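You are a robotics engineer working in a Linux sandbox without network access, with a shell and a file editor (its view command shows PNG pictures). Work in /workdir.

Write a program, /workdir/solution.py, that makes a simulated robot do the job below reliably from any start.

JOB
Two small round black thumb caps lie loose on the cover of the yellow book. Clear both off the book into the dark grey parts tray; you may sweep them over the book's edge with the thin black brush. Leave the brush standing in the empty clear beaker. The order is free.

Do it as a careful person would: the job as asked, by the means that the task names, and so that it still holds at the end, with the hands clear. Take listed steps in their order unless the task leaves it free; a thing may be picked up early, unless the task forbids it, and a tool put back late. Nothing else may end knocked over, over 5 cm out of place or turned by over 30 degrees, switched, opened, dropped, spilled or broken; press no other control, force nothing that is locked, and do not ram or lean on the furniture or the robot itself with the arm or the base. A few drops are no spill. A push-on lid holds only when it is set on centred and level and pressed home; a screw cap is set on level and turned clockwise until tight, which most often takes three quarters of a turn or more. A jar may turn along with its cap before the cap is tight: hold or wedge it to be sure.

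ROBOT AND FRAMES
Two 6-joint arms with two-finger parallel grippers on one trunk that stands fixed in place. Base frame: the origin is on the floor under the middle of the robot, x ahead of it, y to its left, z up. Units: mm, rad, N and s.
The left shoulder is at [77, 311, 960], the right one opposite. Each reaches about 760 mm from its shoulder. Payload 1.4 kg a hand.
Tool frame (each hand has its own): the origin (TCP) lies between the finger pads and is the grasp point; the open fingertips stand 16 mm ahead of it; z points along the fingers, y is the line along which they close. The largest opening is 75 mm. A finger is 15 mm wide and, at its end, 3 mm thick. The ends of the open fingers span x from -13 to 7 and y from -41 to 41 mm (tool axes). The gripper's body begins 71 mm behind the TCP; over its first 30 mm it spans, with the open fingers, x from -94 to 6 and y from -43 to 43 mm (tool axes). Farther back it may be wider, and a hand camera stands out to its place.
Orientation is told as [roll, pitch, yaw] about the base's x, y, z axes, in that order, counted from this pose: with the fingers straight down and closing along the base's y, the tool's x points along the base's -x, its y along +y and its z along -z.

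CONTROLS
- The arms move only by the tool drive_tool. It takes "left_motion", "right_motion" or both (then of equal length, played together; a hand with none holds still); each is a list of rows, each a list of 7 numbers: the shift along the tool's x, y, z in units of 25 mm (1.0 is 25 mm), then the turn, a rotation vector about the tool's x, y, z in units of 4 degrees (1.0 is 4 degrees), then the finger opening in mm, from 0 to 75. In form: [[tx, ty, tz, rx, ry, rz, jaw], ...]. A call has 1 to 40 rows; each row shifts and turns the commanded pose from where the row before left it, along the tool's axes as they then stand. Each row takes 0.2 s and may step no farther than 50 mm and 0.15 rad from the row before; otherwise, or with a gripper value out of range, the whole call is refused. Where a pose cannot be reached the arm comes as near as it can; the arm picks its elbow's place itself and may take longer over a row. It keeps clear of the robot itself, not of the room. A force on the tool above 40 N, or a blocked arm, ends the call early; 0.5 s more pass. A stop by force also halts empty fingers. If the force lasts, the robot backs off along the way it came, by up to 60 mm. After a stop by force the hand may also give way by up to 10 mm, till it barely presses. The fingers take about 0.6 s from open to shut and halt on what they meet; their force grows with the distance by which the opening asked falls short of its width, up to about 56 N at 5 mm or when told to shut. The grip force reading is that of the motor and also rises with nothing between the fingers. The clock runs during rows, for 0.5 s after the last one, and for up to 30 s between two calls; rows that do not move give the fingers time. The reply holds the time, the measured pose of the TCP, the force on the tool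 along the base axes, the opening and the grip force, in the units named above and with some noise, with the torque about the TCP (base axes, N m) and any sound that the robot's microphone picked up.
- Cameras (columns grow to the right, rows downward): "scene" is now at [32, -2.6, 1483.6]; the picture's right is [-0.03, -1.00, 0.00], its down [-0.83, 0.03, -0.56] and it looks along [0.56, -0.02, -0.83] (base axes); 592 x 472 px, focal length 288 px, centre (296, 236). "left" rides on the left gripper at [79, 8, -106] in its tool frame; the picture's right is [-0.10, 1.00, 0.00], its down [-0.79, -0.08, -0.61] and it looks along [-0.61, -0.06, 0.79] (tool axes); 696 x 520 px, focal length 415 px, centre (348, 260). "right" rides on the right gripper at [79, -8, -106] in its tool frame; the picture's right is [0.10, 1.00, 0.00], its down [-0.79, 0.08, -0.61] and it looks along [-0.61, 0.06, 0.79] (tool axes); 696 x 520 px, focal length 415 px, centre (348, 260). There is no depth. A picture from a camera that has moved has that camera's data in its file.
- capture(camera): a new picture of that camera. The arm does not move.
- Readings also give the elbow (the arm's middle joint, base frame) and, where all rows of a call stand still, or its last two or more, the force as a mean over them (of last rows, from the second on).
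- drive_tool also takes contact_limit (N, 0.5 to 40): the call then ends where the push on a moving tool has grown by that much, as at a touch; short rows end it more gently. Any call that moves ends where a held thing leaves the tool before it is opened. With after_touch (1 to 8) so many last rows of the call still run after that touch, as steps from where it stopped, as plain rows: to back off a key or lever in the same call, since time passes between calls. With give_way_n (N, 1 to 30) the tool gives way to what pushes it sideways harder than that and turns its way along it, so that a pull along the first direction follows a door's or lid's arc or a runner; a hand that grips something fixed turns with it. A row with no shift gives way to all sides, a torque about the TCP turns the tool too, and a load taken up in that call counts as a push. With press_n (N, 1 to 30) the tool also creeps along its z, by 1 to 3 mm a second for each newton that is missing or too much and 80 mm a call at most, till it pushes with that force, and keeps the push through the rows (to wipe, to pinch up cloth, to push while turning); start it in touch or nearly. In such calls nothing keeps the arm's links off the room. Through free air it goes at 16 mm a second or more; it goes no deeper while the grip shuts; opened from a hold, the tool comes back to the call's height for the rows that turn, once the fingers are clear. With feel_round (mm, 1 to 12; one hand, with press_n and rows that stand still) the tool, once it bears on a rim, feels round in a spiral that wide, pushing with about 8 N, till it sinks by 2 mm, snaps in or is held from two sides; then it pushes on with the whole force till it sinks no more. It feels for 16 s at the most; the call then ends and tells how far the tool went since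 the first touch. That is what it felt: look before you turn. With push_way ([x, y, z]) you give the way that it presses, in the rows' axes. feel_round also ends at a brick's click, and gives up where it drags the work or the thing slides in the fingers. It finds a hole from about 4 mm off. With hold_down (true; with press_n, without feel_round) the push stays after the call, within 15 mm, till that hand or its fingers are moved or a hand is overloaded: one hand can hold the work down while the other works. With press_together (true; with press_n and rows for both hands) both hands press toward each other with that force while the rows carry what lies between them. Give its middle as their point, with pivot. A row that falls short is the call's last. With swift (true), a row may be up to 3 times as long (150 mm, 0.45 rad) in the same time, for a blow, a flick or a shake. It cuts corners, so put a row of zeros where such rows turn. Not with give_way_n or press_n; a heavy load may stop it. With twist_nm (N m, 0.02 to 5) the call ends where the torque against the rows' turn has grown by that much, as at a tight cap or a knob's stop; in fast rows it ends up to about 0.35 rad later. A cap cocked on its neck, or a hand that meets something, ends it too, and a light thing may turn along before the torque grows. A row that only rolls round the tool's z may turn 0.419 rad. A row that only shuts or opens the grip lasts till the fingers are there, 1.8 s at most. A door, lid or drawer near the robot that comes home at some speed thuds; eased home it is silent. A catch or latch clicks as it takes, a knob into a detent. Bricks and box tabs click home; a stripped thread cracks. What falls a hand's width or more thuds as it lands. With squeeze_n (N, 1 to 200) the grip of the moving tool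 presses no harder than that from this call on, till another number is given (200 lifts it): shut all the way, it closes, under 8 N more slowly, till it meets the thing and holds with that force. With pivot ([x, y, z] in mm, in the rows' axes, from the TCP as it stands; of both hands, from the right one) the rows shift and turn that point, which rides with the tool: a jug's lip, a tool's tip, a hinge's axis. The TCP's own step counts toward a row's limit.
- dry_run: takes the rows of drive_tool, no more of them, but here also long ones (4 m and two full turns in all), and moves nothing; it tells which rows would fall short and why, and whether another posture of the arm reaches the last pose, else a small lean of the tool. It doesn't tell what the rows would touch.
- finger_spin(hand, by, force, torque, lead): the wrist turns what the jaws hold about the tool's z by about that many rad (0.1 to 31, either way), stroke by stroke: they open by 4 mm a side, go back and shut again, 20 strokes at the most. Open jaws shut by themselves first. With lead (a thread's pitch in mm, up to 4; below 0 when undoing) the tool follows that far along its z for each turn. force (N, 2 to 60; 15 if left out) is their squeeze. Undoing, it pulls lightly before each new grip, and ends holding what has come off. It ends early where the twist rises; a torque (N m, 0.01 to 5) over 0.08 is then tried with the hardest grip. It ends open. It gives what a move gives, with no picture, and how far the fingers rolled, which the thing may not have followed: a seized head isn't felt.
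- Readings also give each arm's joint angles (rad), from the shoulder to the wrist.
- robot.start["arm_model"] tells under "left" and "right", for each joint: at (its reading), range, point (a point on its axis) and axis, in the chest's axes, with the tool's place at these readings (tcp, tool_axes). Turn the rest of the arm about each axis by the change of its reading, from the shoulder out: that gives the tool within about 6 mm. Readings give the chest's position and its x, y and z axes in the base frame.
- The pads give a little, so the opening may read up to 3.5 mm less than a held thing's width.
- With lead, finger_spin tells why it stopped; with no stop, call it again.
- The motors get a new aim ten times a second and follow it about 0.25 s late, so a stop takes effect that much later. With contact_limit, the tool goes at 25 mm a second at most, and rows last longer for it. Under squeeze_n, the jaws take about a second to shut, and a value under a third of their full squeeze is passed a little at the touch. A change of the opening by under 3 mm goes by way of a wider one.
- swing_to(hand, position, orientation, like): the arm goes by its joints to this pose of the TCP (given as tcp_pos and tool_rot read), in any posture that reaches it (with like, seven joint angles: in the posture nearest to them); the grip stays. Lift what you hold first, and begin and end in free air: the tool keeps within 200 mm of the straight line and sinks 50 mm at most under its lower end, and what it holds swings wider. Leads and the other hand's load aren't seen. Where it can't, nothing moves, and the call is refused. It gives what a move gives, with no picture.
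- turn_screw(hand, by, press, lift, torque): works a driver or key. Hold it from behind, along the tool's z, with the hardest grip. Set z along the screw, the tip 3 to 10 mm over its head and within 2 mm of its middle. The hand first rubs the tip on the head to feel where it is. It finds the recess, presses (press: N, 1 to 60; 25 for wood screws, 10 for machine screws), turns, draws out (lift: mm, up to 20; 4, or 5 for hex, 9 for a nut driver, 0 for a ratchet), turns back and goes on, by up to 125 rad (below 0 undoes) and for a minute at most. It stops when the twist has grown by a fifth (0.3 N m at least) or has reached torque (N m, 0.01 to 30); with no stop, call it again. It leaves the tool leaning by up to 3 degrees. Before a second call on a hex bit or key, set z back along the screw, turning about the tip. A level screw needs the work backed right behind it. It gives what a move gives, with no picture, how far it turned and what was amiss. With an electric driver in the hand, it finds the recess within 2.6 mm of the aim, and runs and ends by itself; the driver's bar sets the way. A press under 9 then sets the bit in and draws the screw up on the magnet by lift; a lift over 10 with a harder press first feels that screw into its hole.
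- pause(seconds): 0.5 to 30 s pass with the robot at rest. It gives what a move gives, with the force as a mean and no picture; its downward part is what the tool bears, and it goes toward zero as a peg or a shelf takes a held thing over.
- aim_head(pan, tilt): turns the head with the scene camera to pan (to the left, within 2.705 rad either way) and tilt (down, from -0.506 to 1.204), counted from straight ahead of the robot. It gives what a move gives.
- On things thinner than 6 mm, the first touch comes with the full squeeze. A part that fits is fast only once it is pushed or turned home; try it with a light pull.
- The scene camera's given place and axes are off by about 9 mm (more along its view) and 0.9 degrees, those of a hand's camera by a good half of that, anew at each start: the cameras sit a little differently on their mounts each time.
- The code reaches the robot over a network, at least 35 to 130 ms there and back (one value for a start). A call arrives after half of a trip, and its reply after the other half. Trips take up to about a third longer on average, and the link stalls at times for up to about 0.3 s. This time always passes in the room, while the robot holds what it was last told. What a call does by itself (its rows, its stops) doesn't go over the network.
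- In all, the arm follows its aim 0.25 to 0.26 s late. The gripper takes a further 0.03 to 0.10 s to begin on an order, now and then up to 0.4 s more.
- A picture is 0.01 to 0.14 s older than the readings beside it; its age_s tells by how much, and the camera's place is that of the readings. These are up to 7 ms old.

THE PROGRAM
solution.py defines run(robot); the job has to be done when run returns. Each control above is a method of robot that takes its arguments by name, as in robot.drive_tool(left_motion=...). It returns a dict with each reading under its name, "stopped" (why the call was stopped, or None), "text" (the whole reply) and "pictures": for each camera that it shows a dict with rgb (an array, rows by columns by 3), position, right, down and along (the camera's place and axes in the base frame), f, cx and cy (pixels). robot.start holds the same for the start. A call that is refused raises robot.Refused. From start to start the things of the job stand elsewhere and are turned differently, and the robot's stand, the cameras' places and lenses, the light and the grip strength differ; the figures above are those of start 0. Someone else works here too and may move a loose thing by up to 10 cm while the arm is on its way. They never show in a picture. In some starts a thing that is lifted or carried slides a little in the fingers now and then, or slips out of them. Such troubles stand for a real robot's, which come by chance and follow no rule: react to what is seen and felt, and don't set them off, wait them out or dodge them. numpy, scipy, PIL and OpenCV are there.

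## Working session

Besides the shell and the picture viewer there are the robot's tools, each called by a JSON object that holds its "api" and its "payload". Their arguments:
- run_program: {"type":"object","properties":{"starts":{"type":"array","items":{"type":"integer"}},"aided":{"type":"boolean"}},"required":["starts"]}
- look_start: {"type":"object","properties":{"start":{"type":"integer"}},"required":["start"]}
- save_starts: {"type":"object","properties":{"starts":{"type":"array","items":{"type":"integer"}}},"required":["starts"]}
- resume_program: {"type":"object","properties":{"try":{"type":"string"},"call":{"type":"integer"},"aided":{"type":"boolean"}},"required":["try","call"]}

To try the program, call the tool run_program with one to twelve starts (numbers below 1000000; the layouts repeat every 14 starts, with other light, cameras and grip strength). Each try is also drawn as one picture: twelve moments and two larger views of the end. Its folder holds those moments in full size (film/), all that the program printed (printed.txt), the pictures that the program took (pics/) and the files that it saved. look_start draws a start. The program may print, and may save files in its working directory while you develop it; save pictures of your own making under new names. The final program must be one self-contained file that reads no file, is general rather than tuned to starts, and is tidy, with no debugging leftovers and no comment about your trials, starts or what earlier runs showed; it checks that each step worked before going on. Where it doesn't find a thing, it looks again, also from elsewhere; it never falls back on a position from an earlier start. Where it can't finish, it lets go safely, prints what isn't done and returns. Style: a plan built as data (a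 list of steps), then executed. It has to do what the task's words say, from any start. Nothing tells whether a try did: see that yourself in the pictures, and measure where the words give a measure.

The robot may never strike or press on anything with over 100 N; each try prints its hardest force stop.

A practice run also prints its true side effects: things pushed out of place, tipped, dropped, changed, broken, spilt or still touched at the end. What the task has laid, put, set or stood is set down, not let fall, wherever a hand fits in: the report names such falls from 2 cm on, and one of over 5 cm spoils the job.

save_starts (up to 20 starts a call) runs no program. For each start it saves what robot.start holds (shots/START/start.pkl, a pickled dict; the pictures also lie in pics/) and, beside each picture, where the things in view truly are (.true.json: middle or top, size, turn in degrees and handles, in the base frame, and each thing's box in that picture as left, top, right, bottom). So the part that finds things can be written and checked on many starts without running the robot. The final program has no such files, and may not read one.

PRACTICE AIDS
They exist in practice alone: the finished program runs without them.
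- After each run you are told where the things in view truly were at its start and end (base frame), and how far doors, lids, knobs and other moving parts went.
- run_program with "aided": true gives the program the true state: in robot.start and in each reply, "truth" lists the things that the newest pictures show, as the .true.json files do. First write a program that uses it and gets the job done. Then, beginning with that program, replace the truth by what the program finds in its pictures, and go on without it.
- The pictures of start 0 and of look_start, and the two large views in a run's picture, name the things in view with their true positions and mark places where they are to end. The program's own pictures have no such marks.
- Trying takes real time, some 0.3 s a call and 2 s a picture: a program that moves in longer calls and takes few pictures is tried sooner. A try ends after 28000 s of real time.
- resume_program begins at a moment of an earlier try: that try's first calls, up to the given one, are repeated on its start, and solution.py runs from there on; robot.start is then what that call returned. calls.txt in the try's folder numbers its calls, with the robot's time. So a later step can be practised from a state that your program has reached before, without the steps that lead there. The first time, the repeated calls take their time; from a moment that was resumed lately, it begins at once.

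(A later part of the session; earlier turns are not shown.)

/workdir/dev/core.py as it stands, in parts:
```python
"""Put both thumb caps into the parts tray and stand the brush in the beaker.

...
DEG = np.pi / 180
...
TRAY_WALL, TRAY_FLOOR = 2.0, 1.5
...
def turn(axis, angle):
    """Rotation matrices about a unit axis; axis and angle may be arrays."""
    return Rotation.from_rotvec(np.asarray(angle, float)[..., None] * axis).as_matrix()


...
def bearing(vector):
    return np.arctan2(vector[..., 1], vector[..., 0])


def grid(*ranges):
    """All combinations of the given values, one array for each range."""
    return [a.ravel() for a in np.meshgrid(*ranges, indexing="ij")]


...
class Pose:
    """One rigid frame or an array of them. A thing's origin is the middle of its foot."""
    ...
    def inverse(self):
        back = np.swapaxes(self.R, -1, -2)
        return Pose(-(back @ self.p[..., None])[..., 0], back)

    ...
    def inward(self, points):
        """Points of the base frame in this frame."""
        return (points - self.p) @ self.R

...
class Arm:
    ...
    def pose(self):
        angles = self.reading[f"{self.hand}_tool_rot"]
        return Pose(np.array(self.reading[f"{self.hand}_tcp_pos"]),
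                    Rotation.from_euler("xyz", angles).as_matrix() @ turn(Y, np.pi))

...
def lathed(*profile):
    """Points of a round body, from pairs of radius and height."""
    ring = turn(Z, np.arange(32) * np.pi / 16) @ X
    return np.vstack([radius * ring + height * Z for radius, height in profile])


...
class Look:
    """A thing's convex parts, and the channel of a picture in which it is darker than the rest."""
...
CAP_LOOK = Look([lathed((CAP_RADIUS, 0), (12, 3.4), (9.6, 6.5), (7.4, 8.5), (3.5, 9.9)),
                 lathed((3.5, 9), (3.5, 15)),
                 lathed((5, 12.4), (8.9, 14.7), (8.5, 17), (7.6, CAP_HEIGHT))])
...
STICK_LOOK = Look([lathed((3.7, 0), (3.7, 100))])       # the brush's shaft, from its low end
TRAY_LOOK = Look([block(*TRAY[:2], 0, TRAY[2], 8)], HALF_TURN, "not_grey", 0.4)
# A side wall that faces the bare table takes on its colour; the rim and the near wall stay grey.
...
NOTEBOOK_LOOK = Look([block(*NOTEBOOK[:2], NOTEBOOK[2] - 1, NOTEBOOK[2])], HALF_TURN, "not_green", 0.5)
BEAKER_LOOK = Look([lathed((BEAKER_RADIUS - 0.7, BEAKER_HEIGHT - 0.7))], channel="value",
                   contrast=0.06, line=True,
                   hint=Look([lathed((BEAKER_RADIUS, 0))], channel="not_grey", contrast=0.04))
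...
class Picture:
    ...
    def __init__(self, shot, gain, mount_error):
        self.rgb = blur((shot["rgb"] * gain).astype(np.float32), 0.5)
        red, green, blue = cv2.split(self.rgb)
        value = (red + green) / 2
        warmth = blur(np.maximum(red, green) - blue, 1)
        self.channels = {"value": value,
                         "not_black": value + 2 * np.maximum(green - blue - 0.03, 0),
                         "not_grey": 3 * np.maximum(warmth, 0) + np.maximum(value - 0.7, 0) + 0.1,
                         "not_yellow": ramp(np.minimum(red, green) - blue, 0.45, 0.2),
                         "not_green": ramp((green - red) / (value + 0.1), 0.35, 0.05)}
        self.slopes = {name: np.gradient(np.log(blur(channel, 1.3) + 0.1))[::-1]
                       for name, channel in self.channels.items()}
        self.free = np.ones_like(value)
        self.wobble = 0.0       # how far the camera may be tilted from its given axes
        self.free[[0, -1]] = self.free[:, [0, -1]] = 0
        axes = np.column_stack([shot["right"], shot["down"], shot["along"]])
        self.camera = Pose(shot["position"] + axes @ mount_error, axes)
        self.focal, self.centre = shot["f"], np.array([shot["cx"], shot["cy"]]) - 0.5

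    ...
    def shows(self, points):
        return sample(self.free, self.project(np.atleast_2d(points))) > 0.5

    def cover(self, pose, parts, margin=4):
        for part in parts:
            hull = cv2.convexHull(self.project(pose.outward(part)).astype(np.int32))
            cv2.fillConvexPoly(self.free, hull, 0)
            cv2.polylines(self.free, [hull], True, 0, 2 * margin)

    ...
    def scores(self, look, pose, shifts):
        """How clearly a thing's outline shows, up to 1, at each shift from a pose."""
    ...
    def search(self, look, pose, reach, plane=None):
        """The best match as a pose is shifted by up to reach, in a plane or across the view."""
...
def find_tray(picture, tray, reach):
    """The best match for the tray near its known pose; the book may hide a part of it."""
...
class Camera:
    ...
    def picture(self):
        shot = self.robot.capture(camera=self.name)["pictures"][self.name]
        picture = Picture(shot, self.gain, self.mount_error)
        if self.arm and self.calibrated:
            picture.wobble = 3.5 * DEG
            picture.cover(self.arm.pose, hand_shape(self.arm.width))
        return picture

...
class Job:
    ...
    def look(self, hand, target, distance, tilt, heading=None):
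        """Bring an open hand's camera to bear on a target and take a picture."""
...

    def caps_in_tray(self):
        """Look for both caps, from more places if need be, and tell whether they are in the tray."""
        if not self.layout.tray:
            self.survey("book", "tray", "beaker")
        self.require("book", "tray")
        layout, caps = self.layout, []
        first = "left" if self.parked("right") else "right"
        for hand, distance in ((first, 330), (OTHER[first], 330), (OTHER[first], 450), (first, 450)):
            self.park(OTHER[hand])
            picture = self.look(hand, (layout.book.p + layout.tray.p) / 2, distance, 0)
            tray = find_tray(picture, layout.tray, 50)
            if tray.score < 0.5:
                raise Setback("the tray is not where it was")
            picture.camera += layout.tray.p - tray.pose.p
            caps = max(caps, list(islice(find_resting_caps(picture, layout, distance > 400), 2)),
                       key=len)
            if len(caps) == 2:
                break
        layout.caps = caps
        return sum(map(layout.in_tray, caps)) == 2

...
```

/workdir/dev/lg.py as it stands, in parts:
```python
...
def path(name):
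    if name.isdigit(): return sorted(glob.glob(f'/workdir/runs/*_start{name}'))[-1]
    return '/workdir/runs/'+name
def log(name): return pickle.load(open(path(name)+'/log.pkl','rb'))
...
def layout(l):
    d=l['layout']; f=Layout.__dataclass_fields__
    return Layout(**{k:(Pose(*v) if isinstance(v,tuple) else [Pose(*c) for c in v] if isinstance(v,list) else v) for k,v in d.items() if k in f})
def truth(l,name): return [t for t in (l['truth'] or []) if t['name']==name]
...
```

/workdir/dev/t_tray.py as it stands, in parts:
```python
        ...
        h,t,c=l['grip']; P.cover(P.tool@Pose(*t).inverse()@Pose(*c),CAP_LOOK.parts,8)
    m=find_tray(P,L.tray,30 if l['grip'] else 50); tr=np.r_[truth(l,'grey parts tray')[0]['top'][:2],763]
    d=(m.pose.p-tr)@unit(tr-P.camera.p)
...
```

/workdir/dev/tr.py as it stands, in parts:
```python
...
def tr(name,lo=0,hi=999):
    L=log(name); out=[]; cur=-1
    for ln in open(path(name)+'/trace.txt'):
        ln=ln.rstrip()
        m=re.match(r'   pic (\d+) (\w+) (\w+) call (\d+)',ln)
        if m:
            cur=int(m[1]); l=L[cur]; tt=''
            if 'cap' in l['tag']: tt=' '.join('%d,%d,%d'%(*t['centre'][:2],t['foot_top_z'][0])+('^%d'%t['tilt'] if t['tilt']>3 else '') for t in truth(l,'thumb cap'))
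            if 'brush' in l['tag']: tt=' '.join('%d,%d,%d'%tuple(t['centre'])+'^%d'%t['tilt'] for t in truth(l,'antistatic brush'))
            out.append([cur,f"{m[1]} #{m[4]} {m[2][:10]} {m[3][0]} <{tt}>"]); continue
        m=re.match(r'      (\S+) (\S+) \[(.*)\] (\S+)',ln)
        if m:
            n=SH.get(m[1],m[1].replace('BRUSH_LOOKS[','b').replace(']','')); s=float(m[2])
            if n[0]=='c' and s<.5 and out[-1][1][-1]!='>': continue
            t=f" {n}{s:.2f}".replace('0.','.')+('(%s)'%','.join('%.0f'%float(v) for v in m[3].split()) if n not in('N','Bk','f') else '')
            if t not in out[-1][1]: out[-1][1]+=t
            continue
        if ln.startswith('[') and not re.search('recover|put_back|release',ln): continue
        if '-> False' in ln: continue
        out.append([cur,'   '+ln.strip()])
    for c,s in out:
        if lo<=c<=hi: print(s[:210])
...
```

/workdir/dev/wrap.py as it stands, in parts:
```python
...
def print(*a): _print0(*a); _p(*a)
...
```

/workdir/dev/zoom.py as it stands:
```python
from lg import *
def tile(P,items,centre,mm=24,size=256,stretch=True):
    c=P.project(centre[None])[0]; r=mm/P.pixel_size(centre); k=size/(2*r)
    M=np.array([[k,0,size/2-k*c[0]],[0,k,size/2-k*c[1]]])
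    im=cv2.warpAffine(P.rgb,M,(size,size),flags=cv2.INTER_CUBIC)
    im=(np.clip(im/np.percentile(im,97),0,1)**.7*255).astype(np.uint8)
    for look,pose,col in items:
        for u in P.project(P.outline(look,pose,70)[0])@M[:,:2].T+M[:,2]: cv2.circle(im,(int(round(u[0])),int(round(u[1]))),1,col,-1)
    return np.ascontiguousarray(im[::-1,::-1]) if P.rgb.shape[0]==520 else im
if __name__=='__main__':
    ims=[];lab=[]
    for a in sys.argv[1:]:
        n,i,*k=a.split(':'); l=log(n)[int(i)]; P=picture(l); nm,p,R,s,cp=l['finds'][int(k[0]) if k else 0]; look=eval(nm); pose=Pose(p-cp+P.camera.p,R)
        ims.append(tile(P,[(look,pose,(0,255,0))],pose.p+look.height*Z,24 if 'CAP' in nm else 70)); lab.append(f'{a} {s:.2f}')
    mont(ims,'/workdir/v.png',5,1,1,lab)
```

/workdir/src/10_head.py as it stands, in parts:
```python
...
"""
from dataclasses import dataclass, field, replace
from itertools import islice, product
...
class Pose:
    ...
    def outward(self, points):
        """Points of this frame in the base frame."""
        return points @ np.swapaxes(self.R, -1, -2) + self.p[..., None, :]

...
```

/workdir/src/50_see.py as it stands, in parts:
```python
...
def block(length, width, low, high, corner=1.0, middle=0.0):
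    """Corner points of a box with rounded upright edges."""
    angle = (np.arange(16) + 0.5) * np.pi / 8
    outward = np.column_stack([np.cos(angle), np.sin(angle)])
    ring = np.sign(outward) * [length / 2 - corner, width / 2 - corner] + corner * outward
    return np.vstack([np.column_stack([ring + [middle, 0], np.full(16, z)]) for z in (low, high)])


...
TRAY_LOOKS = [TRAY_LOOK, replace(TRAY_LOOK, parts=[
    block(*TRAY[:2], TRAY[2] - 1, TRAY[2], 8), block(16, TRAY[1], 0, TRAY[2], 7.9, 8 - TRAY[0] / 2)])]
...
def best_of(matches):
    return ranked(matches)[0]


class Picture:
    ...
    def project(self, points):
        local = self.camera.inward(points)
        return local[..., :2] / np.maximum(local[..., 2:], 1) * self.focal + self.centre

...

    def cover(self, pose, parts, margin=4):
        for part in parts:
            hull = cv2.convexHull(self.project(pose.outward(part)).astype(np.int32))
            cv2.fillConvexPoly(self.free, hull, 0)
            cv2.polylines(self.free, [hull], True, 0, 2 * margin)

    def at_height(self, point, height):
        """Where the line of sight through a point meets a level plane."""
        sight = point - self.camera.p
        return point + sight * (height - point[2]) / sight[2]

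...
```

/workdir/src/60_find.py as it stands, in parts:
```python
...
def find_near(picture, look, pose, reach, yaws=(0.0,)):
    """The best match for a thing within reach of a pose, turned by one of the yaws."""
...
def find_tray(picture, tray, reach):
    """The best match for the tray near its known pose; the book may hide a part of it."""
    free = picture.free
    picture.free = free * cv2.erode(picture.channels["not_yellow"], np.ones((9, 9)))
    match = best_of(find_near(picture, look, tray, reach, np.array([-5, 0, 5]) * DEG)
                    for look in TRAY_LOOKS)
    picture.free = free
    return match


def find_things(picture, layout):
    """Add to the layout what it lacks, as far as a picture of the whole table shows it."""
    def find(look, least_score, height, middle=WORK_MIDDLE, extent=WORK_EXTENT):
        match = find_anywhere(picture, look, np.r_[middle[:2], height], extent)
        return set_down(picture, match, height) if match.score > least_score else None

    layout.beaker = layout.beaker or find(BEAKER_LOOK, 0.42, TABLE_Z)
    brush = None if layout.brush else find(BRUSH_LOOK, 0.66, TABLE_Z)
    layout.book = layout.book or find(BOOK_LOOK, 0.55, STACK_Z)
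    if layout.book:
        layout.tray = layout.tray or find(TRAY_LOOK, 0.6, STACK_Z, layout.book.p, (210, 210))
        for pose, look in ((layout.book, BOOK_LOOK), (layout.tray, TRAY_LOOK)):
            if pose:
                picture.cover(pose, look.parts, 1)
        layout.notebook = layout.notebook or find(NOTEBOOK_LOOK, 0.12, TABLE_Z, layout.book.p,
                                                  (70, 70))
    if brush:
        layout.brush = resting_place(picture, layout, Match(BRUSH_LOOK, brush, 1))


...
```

View /workdir/v.png

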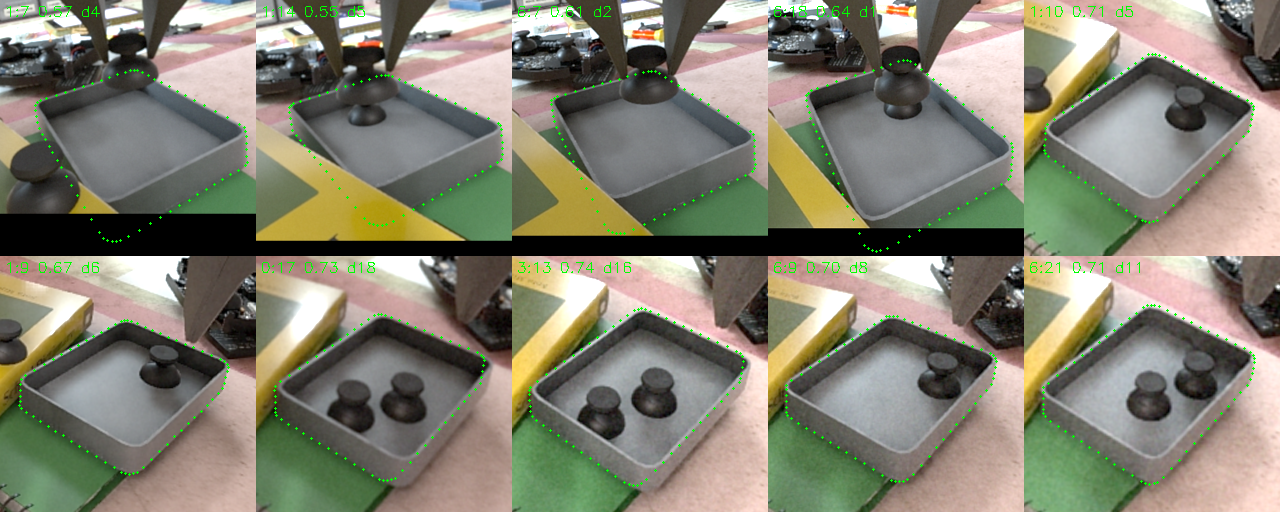

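```bash
cd /workdir && cat > dev/t_in.py <<'E'
from zoom import *
import os
def cases(runs):
    out=[]
    for n in runs:
        f=path(n)+'/tray.pkl'
        if not os.path.exists(f):
            r=[];seen=set()
            for i,l in enumerate(log(n)):
                if l['tag']!='caps_in_tray': continue
                T=truth(l,'grey parts tray')[0]; Tp=Pose(np.r_[T['top'][:2],763],turn(Z,T['yaw']*DEG))
                caps=[Tp.inward(np.r_[t['centre'][:2],t['foot_top_z'][0]]) for t in truth(l,'thumb cap')]
                caps=[c for c in caps if abs(c[0])<55 and abs(c[1])<40]
                key=(l['cam'],len(caps),round(l['pic']['position'][2]/25))
                if any(c[2]>10 for c in caps) or key in seen: continue
                seen.add(key); P=picture(l); m=find_tray(P,Pose(layout(l).tray.p),50); r.append((i,m.pose.p,m.pose.R,caps))
            pickle.dump(r,open(f,'wb'))
        L=log(n); out+=[(n,i,L[i],Pose(p,R),caps) for i,p,R,caps in pickle.load(open(f,'rb'))]
    return out
if __name__=='__main__':
  for n,i,l,T,caps in cases(sys.argv[1:]):
    s=f"{n}:{i} {l['cam'][0]} {len(caps)}"
    for con in (.25,.15,.1):
        P=picture(l); P.camera=T.inverse()@P.camera; look=replace(CAP_LOOK,contrast=con); s+=' |'
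        for k in range(3):
            m=P.search(look,Pose(TRAY_FLOOR*Z),44,(X,.66*Y)); e=min([np.linalg.norm((m.pose.p-c)[:2]) for c in caps]+[99])
            s+=' %.2f'%m.score+('(%2.0f)'%e if P.shows(m.pose.p+9*Z) else '(dp)'); P.cover(m.pose,look.parts,1)
    print(s)
E
./py dev/t_in.py 011_start0 012_start0 012_start1 012_start3 012_start6
```

```text
011_start0:4 l 0 | 0.34(99) 0.31(99) 0.30(99) | 0.38(99) 0.33(99) 0.33(99) | 0.40(99) 0.35(99) 0.33(99)
011_start0:8 l 1 | 0.84( 1) 0.31(60) 0.29(44) | 0.91( 1) 0.33(58) 0.31(44) | 0.91( 1) 0.33(44) 0.33(58)
012_start0:4 l 0 | 0.34(99) 0.32(99) 0.29(99) | 0.37(99) 0.34(99) 0.32(99) | 0.40(99) 0.34(99) 0.33(99)
012_start0:12 l 1 | 0.86( 1) 0.30(60) 0.29(44) | 0.87( 1) 0.32(59) 0.31(44) | 0.88( 3) 0.34(50) 0.33(59)
012_start0:16 l 2 | 0.65( 1) 0.48( 2) 0.33(48) | 0.67( 1) 0.49( 2) 0.38(50) | 0.66( 1) 0.49( 2) 0.41(50)
012_start0:17 r 2 | 0.89( 6) 0.71( 5) 0.34(61) | 0.90( 6) 0.71( 5) 0.40(61) | 0.90( 6) 0.69( 5) 0.41(61)
012_start0:37 l 2 | 0.69( 1) 0.58( 0) 0.34(49) | 0.71( 1) 0.59( 0) 0.38(50) | 0.71( 1) 0.59( 0) 0.42(50)
012_start1:4 l 0 | 0.35(99) 0.33(99) 0.25(99) | 0.40(99) 0.37(99) 0.27(99) | 0.44(99) 0.39(99) 0.28(99)
012_start1:8 l 1 | 0.41( 3) 0.35(28) 0.30(77) | 0.41( 4) 0.37(28) 0.35(77) | 0.41( 4) 0.39(28) 0.35(77)
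012_start1:9 r 1 | 0.45( 4) 0.33(37) 0.28(26) | 0.43( 4) 0.38(37) 0.31(26) | 0.43( 6) 0.38(37) 0.30(81)
012_start1:10 r 1 | 0.46( 4) 0.33(20) 0.32(81) | 0.44( 4) 0.37(20) 0.34(81) | 0.45(19) 0.35(81) 0.33( 5)
012_start1:11 l 1 | 0.37( 4) 0.36(77) 0.33(28) | 0.40(77) 0.36( 4) 0.35(28) | 0.41(77) 0.34(28) 0.32(35)
012_start3:4 l 0 | 0.34(99) 0.25(99) 0.20(99) | 0.38(99) 0.25(99) 0.24(99) | 0.42(99) 0.26(99) 0.25(99)
012_start3:8 l 1 | 0.92( 0) 0.37(49) 0.31(49) | 0.92( 0) 0.40(49) 0.33(49) | 0.92( 0) 0.43(49) 0.34(49)
012_start3:12 l 2 | 0.75( 3) 0.50( 5) 0.35(35) | 0.76( 3) 0.53( 5) 0.37(35) | 0.77( 3) 0.54( 5) 0.39(35)
012_start3:13 r 2 | 0.90( 2) 0.69( 1) 0.35(dp) | 0.90( 2) 0.68( 1) 0.38(56) | 0.90( 2) 0.68( 1) 0.39(55)
012_start3:37 l 2 | 0.77( 3) 0.57( 6) 0.34(49) | 0.80( 3) 0.59( 6) 0.37(49) | 0.81( 3) 0.59( 6) 0.41(49)
012_start6:4 l 0 | 0.39(99) 0.34(99) 0.29(99) | 0.42(99) 0.36(99) 0.32(99) | 0.44(99) 0.37(99) 0.33(99)
012_start6:8 l 1 | 0.46( 2) 0.37(22) 0.33(68) | 0.47( 4) 0.40(24) 0.38(68) | 0.47( 4) 0.42(24) 0.39(68)
012_start6:9 r 1 | 0.42( 4) 0.36(51) 0.31(21) | 0.44( 4) 0.41(51) 0.34(21) | 0.44( 4) 0.43(50) 0.35(81)
012_start6:10 r 1 | 0.57(11) 0.32(50) 0.26(19) | 0.56(11) 0.38(50) 0.30(15) | 0.55(11) 0.41(50) 0.31(15)
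012_start6:14 r 1 | 0.54( 7) 0.31(81) 0.30(48) | 0.56( 7) 0.35(81) 0.35(51) | 0.57( 7) 0.38(81) 0.36(51)
012_start6:19 l 2 | 0.62( 4) 0.37(18) 0.36(dp) | 0.64( 4) 0.43(17) 0.37(dp) | 0.64( 4) 0.47(17) 0.37(dp)
012_start6:20 r 2 | 0.92( 1) 0.46( 4) 0.32(50) | 0.92( 1) 0.51( 4) 0.38(51) | 0.92( 1) 0.52( 5) 0.39(51)
012_start6:21 r 2 | 0.90( 5) 0.58( 7) 0.35(dp) | 0.90( 5) 0.58( 7) 0.37(51) | 0.90( 5) 0.58( 7) 0.37(51)
012_start6:37 r 2 | 0.89( 1) 0.45( 2) 0.35(50) | 0.89( 1) 0.45( 2) 0.40(50) | 0.89( 1) 0.46( 2) 0.42(50)
```

```bash
cd /workdir && python3 - <<'E'
p='src/50_see.py'; s=open(p).read()
a=s.index('    def cover('); b=s.index('    def at_height(')
s=s[:a]+'''    def silhouette(self, points, margin=0):
        """A mask of the pixels that a convex body takes up."""
        hull = cv2.convexHull(self.project(points).round().astype(np.int32))
        mask = cv2.fillConvexPoly(np.zeros_like(self.free), hull, 1)
        return cv2.polylines(mask, [hull], True, 1, 2 * margin)

    def cover(self, pose, parts, margin=4):
        for part in parts:
            self.free *= 1 - self.silhouette(pose.outward(part), margin)

    def masked(self, mask):
        """The same picture with only the masked part left to see."""
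        other = copy(self)
        other.free = self.free * mask
        return other

'''+s[b:]
open(p,'w').write(s)
p='src/10_head.py'; s=open(p).read()
s=s.replace("from dataclasses","from copy import copy\nfrom dataclasses")
open(p,'w').write(s)
p='src/60_find.py'; s=open(p).read()
a=s.index('    free = picture.free\n'); b=s.index('def find_things(')
s=s[:a]+'''    picture = picture.masked(cv2.erode(picture.channels["not_yellow"], np.ones((9, 9))))
    return best_of(find_near(picture, look, tray, reach, np.array([-5, 0, 5]) * DEG)
                   for look in TRAY_LOOKS)


'''+s[b:]
open(p,'w').write(s)
p='dev/t_in.py'; s=open(p).read()
s=s.replace("for con in (.25,.15,.1):","for con,sh in ((.25,8),(.25,14),(.35,10)):").replace("s+=' |'","s+=' |'; P=P.masked(P.silhouette(block(110-sh,80-sh,1.5,1.5,6))*P.silhouette(block(110-sh,80-sh,16,16,6)))")
open(p,'w').write(s)
E
./mk; ./py dev/t_in.py 011_start0 012_start0 012_start1 012_start3 012_start6
```

```text
011_start0:4 l 0 | 0.04(dp) 0.03(dp) 0.02(dp) | 0.04(dp) 0.03(dp) 0.02(dp) | 0.03(dp) 0.02(dp) 0.01(dp)
011_start0:8 l 1 | 0.84( 1) 0.20(dp) 0.19(dp) | 0.81( 1) 0.26(dp) 0.09(dp) | 0.77( 1) 0.18(dp) 0.17(dp)
012_start0:4 l 0 | 0.03(dp) 0.03(dp) 0.02(dp) | 0.03(dp) 0.03(dp) 0.02(dp) | 0.02(dp) 0.02(dp) 0.01(dp)
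012_start0:12 l 1 | 0.86( 1) 0.29(dp) 0.12(dp) | 0.86( 1) 0.29(dp) 0.10(dp) | 0.79( 1) 0.28(dp) 0.17(dp)
012_start0:16 l 2 | 0.65( 1) 0.39( 1) 0.23(dp) | 0.64( 1) 0.33( 1) 0.17(dp) | 0.58( 1) 0.37( 1) 0.20(dp)
012_start0:17 r 2 | 0.84( 6) 0.71( 5) 0.31(dp) | 0.72( 6) 0.67( 5) 0.29(dp) | 0.77( 6) 0.67( 5) 0.30(dp)
012_start0:37 l 2 | 0.69( 1) 0.42( 0) 0.27(dp) | 0.69( 1) 0.35( 1) 0.23(dp) | 0.62( 1) 0.37( 0) 0.23(dp)
012_start1:4 l 0 | 0.04(dp) 0.02(dp) 0.02(99) | 0.04(dp) 0.02(dp) 0.02(dp) | 0.03(dp) 0.02(dp) 0.01(dp)
012_start1:8 l 1 | 0.46( 1) 0.25(dp) 0.20(dp) | 0.50( 1) 0.25(dp) 0.17(dp) | 0.46( 1) 0.24(dp) 0.16(dp)
012_start1:9 r 1 | 0.51( 4) 0.13(dp) 0.06(dp) | 0.51( 4) 0.11(dp) 0.06(dp) | 0.51( 2) 0.12(dp) 0.10(dp)
012_start1:10 r 1 | 0.52( 2) 0.13(dp) 0.09(dp) | 0.56( 2) 0.13(dp) 0.09(dp) | 0.53( 2) 0.10(dp) 0.07(dp)
012_start1:11 l 1 | 0.43( 1) 0.22(dp) 0.04(dp) | 0.46( 1) 0.22(dp) 0.04(dp) | 0.44( 1) 0.17(dp) 0.03(dp)
012_start3:4 l 0 | 0.05(dp) 0.03(dp) 0.03(dp) | 0.03(dp) 0.03(dp) 0.02(dp) | 0.02(dp) 0.02(dp) 0.02(dp)
012_start3:8 l 1 | 0.92( 0) 0.29(dp) 0.15(dp) | 0.92( 0) 0.29(dp) 0.15(dp) | 0.88( 0) 0.25(dp) 0.11(dp)
012_start3:12 l 2 | 0.75( 3) 0.45( 5) 0.28(dp) | 0.75( 3) 0.42( 5) 0.28(dp) | 0.69( 3) 0.40( 5) 0.24(dp)
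012_start3:13 r 2 | 0.90( 2) 0.69( 1) 0.35(dp) | 0.90( 2) 0.63( 1) 0.35(dp) | 0.90( 2) 0.64( 1) 0.34(dp)
012_start3:37 l 2 | 0.77( 3) 0.51( 6) 0.24(dp) | 0.77( 3) 0.45( 6) 0.24(dp) | 0.72( 3) 0.44( 5) 0.25(dp)
012_start6:4 l 0 | 0.04(dp) 0.03(dp) 0.03(dp) | 0.04(dp) 0.03(dp) 0.02(dp) | 0.03(dp) 0.02(dp) 0.01(dp)
012_start6:8 l 1 | 0.46( 2) 0.19(dp) 0.11(dp) | 0.49( 1) 0.27(dp) 0.07(dp) | 0.46( 3) 0.18(dp) 0.07(dp)
012_start6:9 r 1 | 0.44( 2) 0.08(dp) 0.06(dp) | 0.36( 1) 0.15(dp) 0.06(dp) | 0.37( 1) 0.13(dp) 0.06(dp)
012_start6:10 r 1 | 0.34(11) 0.15(dp) 0.08(15) | 0.29(11) 0.15(dp) 0.07(dp) | 0.32(11) 0.15(dp) 0.06(15)
012_start6:14 r 1 | 0.34( 6) 0.09(dp) 0.05(dp) | 0.28( 3) 0.14(dp) 0.05(dp) | 0.28( 7) 0.13(dp) 0.04(dp)
012_start6:19 l 2 | 0.62( 4) 0.35(17) 0.19(dp) | 0.62( 4) 0.35(17) 0.19(dp) | 0.59( 4) 0.34( 3) 0.19(dp)
012_start6:20 r 2 | 0.92( 1) 0.47( 1) 0.31(dp) | 0.92( 1) 0.38( 1) 0.31(dp) | 0.91( 1) 0.40( 1) 0.31(dp)
012_start6:21 r 2 | 0.90( 5) 0.34(dp) 0.31( 6) | 0.90( 5) 0.34(dp) 0.26( 6) | 0.87( 5) 0.32(dp) 0.29( 6)
012_start6:37 r 2 | 0.89( 1) 0.47( 2) 0.34(dp) | 0.89( 1) 0.45( 1) 0.34(dp) | 0.86( 1) 0.44( 2) 0.27(dp)
```

```bash
cd /workdir && cat > dev/t_g.py <<'E'
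from zoom import *
def gcases(runs,heads=True):
    for n in runs:
        seen=set()
        for i,l in enumerate(log(n)):
            if not any(f[0]=='BEAKER_LOOK' for f in l['finds']) or not truth(l,'beaker'): continue
            if (l['cam']=='scene')!=heads: continue
            al=np.array(l['pic']['along']); B=np.r_[truth(l,'beaker')[0]['top'][:2],750]
            b=truth(l,'antistatic brush'); st=0 if not b else int(b[0]['centre'][2]>790)+int(b[0]['centre'][2]>900)
            key=(l['cam'],round(bearing(al)*5),round(al[2]*10),st,l['tag'])
            if key in seen: continue
            seen.add(key); yield f"{n[4:]}:{i} {l['cam'][0]} {l['tag'][:5]} pan {bearing(al):.1f} tilt {np.arcsin(-al[2]):.2f} {'-io'[st]}",l,B
if __name__=='__main__':
    rim=replace(BEAKER_LOOK,hint=None); foot=BEAKER_LOOK.hint
    body=[lathed((34.5,0),(34.5,90))]
    looks=[rim,foot,Look(body,channel='not_grey',contrast=.04),Look(body,channel='not_grey',contrast=.04,line=True),Look(body,channel='value',contrast=.03,line=True),replace(foot,channel='value',contrast=.03)]
    for name,l,B in gcases(sys.argv[2:],sys.argv[1]=='h'):
        P=picture(l); m=find_near(P,BEAKER_LOOK,Pose(B),30)
        st=np.arange(-80,81,1.5); sh=np.column_stack(grid(st,st))@P.camera.R.T[:2]; d=np.linalg.norm(sh,axis=1)
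        s=[P.scores(k,m.pose,sh) for k in looks]
        print(name,'%.2f'%m.score,' '.join('%.2f/%.2f'%(x[d<2.5].max(),x[d>12].max()) for x in s).replace('0.','.'))
E
./py dev/t_g.py h 012_start1 012_start3; ./py dev/t_g.py a 012_start0 012_start1 012_start3 012_start6
```

```text
start1:3 s surve pan -0.0 tilt 0.80 - 0.65 .67/.15 .63/.52 .56/.44 -.11/.20 .11/.16 .43/.63
start1:24 s surve pan -0.1 tilt 0.45 - 0.67 .68/.09 .57/.53 .67/.43 .04/.04 .15/.09 .49/.59
start1:34 s surve pan 0.4 tilt 0.65 - 0.73 .75/.10 .64/.44 .64/.39 .02/.16 .12/.06 .56/.62
start1:44 s surve pan -0.5 tilt 0.65 - 0.69 .76/.17 .63/.45 .60/.49 -.12/.08 .11/.13 .59/.57
start1:53 s sight pan -0.1 tilt 0.45 o 0.70 .72/.17 .66/.47 .66/.45 -.11/.11 -.14/.15 .62/.61
start1:54 s sight pan 0.2 tilt 0.35 o 0.61 .71/.07 .17/.30 .31/.26 .22/.05 .25/.11 -.01/.29
start1:56 s sight pan -0.1 tilt 0.45 i 0.62 .59/.11 .64/.53 .64/.36 -.24/.05 -.04/.20 .60/.55
start1:57 s sight pan 0.2 tilt 0.35 i 0.52 .59/.16 .24/.41 .31/.27 -.09/.05 -.01/.13 .14/.34
start1:59 s surve pan -0.5 tilt 0.65 i 0.35 .34/.22 .51/.62 .41/.58 -.22/.10 -.08/.23 .36/.73
start1:62 s surve pan -0.0 tilt 0.80 i 0.37 .40/.12 .59/.62 .38/.57 -.35/.14 -.12/.05 .38/.66
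start1:63 s surve pan -0.1 tilt 0.45 i 0.42 .40/.21 .67/.56 .68/.44 -.37/.03 -.12/.10 .62/.49
start1:64 s surve pan 0.3 tilt 0.65 i 0.39 .34/.13 .47/.57 .43/.56 -.30/.10 -.16/.11 .32/.67
start1:65 s surve pan -0.5 tilt 0.65 i 0.39 .34/.15 .53/.63 .38/.54 -.22/.08 .05/.13 .31/.66
start1:69 s brush pan 0.2 tilt 0.35 i 0.39 .46/.12 .18/.48 .34/.30 .01/.07 .10/.13 .10/.35
start3:3 s surve pan -0.0 tilt 0.80 - 0.86 .87/.28 .76/.61 .30/.35 -.06/.14 .25/.20 .60/.53
start3:24 s sight pan -0.1 tilt 0.45 o 0.68 .68/.19 .67/.67 .28/.37 .06/.15 .25/.25 .52/.51
start3:25 s sight pan 0.5 tilt 0.35 o 0.69 .71/.10 .69/.60 .28/.36 .10/.07 .26/.14 .57/.51
start3:27 s sight pan -0.1 tilt 0.45 i 0.23 .29/.14 .50/.42 .39/.45 -.49/.06 -.17/.23 .41/.39
start3:28 s sight pan 0.5 tilt 0.35 i 0.23 .18/.14 .54/.52 .59/.54 -.30/.03 -.14/.12 .41/.41
start3:30 s surve pan -0.1 tilt 0.45 i 0.69 .65/.20 .70/.71 .40/.50 -.05/.07 .17/.25 .58/.58
start3:34 s surve pan 0.4 tilt 0.65 i 0.60 .58/.28 .72/.63 .42/.38 -.14/.05 .10/.11 .61/.55
start0:24 l sight pan -0.8 tilt 0.38 o 0.44 .34/.17 .55/.45 .39/.35 -.42/.09 -.13/.10 .57/.40
start0:27 l sight pan -0.8 tilt 0.38 i 0.44 .25/.19 .56/.47 .43/.37 -.56/.07 -.19/.12 .61/.45
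start1:55 l sight pan -1.1 tilt 0.37 o 0.23 .16/.09 .59/.69 .21/.42 -.12/.07 -.27/.06 .47/.55
start1:58 l sight pan -1.1 tilt 0.37 i 0.27 .16/.10 .46/.56 .18/.45 -.13/.13 -.26/.09 .39/.47
start1:60 r surve pan 0.3 tilt 0.57 i 0.37 .39/.12 .32/.43 .07/.31 -.16/.06 -.24/.19 .30/.36
start1:61 l surve pan -0.4 tilt 0.65 i 0.05 .00/.02 .17/.27 .12/.19 -.08/.02 -.10/.03 .16/.35
start1:71 l brush pan -0.8 tilt 0.30 i 0.29 .05/.15 .69/.40 .34/.40 -.60/.07 -.43/.04 .59/.44
start3:26 l sight pan -1.1 tilt 0.39 o 0.55 .38/.18 .73/.41 .59/.40 -.28/.13 -.17/.11 .60/.45
start3:29 l sight pan -1.1 tilt 0.39 i 0.50 .33/.28 .70/.46 .56/.40 -.46/.11 -.34/.07 .56/.44
start6:28 l sight pan -0.9 tilt 0.30 o 0.55 .41/.17 .56/.56 .27/.38 -.33/.13 -.34/.11 .51/.52
start6:31 l sight pan -0.9 tilt 0.30 i 0.33 .22/.25 .58/.31 .56/.36 -.16/.13 -.20/.07 .46/.35
start6:34 r brush pan 0.2 tilt 0.56 i 0.65 .39/.15 .47/.44 .25/.43 -.10/.08 .11/.12 .32/.40
start6:35 l brush pan -0.8 tilt 0.21 i 0.55 .41/.18 .57/.50 .40/.48 -.47/.05 -.42/.05 .59/.40
```

```bash
cd /workdir && ls -t runs | head -5 && sed -n '/def fit/,/return Match/p' src/50_see.py && sed -n '/^def find_tray/,$p' src/60_find.py
```

```text
012_start6
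012_start3
012_start1
012_start0
011_start0
    def fit(self, look, pose, doubt):
        """Pull a thing's outline onto the edges in the picture."""
        change, fitted = np.zeros(6), pose
        for leeway in np.linspace(3, 1.2, 10):
            span = round(max(2, leeway / self.pixel_size(pose.p)))
            points, normals = self.outline(look, fitted, 200)
            pixels = self.project(points)
            offsets = np.arange(-span - 4, span + 4.1, 0.5)
            probes = pixels[:, None] + offsets[:, None] * normals[:, None]
            profile = sample(self.channels[look.channel], probes) + 0.1
            response = correlate1d(profile, LINE_EDGE if look.line else STEP_EDGE)
            peaks = (response == maximum_filter1d(response, 5)) & (np.abs(offsets) <= span)
            clearness = response / correlate1d(profile, np.abs(STEP_EDGE)) / look.contrast
            darkness = profile.min(axis=1, keepdims=True) / -maximum_filter1d(-profile, 9)
            merit = peaks * ramp(clearness, 0.3, 1.5) * darkness / (1 + (offsets / span) ** 2 / 2)
            miss = offsets[np.argmax(merit, axis=1)]
            trust = merit.max(axis=1) * sample(self.free, probes).min(axis=1)
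            slant = -np.sum(normals * (pixels - self.centre), axis=1)
            pull = (np.column_stack([self.focal * normals, slant]) @ self.camera.R.T
                    / self.camera.inward(points)[:, 2:])
            slope = np.hstack([pull, np.cross(points - fitted.p, pull)])
            weighted = slope.T * (trust / (1 + (2 * miss / span) ** 2) ** 2)
            change += np.linalg.solve(weighted @ slope + np.diag(doubt ** -2),
                                      weighted @ miss - change / doubt ** 2)
            fitted = Pose(pose.p + change[:3], turn(change[3:], 1) @ pose.R)
        return Match(look, fitted, self.scores(look, fitted, np.zeros((1, 3))).item())
def find_tray(picture, tray, reach):
    """The best match for the tray near its known pose; the book may hide a part of it."""
    picture = picture.masked(cv2.erode(picture.channels["not_yellow"], np.ones((9, 9))))
    return best_of(find_near(picture, look, tray, reach, np.array([-5, 0, 5]) * DEG)
                   for look in TRAY_LOOKS)


def find_things(picture, layout):
    """Add to the layout what it lacks, as far as a picture of the whole table shows it."""
    def find(look, least_score, height, middle=WORK_MIDDLE, extent=WORK_EXTENT):
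        match = find_anywhere(picture, look, np.r_[middle[:2], height], extent)
        return set_down(picture, match, height) if match.score > least_score else None

    layout.beaker = layout.beaker or find(BEAKER_LOOK, 0.42, TABLE_Z)
    brush = None if layout.brush else find(BRUSH_LOOK, 0.66, TABLE_Z)
    layout.book = layout.book or find(BOOK_LOOK, 0.55, STACK_Z)
    if layout.book:
        layout.tray = layout.tray or find(TRAY_LOOK, 0.6, STACK_Z, layout.book.p, (210, 210))
        for pose, look in ((layout.book, BOOK_LOOK), (layout.tray, TRAY_LOOK)):
            if pose:
                picture.cover(pose, look.parts, 1)
        layout.notebook = layout.notebook or find(NOTEBOOK_LOOK, 0.12, TABLE_Z, layout.book.p,
                                                  (70, 70))
    if brush:
        layout.brush = resting_place(picture, layout, Match(BRUSH_LOOK, brush, 1))


def find_caps(picture, find):
    """One cap after another, however it lies; find gives the best match for a look."""
    for look, least_score in zip(CAP_LOOKS, (0.55, 0.65, 0.65)):
        for _ in range(4):
            match = find(look)
            if match.score < least_score:
                break
            if picture.shows(match.pose.p + look.height * Z):
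                yield match
            picture.cover(match.pose, look.parts, 1)


def find_resting_caps(picture, layout, widely):
    """The caps on the book and in the tray, or also on the table around them."""
    areas = [(layout.book.p + BOOK[2] * Z, (110, 110)), (layout.tray.p, (55, 55))]
    if widely:
        areas.append(((layout.book.p + layout.tray.p - NOTEBOOK[2] * Z) / 2, (250, 300)))
    for match in find_caps(picture, lambda look: best_of(find_anywhere(picture, look, *area)
                                                         for area in areas)):
        place = resting_place(picture, layout, match)
        expected = layout.in_tray(place) or outside_rectangle(layout.book, BOOK, place.p) < 10
        if abs(place.p[2] - match.pose.p[2]) < 22 and (expected or match.score > 0.72):
            yield place


def find_lying_brush(picture, brush):
    """The best match for the brush near its known pose, either way round and on any side."""
    yaws = np.add.outer([0, 180], [-6, -3, 0, 3, 6]).ravel() * DEG
    best = Match(BRUSH_LOOK, brush, 0)
    for look in BRUSH_LOOKS:
        best = best_of([best, find_near(picture, look, brush, 50, yaws)])
        if best.score > 0.8:
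            break
    return best


def find_held_brush(picture, look, tool, held):
    """The best match for the brush in a hand, in which it may have swivelled."""
    pad = Pose(12 * Z)
    poses = [tool @ pad @ Pose(np.zeros(3), turn(Y, angle * DEG)) @ pad.inverse() @ held
             for angle in range(-24, 25, 4)]
    return picture.find(look, poses, 70, doubt=np.r_[[20] * 3, [5 * DEG] * 3])


def find_standing_brush(picture, beaker):
    """The best match for the brush's shaft, leaning from the beaker's floor to its rim."""
    poses = []
    for towards, lean in product(FULL_TURN[::2], np.arange(2, 35, 4) * DEG):
        axes = turn(Z, towards) @ turn(Y, lean)
        out = BEAKER_RADIUS - 5 - (BEAKER_HEIGHT - BEAKER_FLOOR) * np.tan(lean)
        poses.append(beaker @ Pose(turn(Z, towards) @ [out, 0, BEAKER_FLOOR], axes))
    return picture.find(STICK_LOOK, poses, 5)


def triangulate(views, guess):
    """The point nearest to the lines of sight; where they leave it open, it keeps to a guess."""
    weights = [np.diag([0.05, 0.05, 0.5])] + [picture.across(point) for picture, point in views]
    points = [guess] + [point for _, point in views]
    return np.linalg.solve(sum(weights), sum(map(np.matmul, weights, points)))
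```

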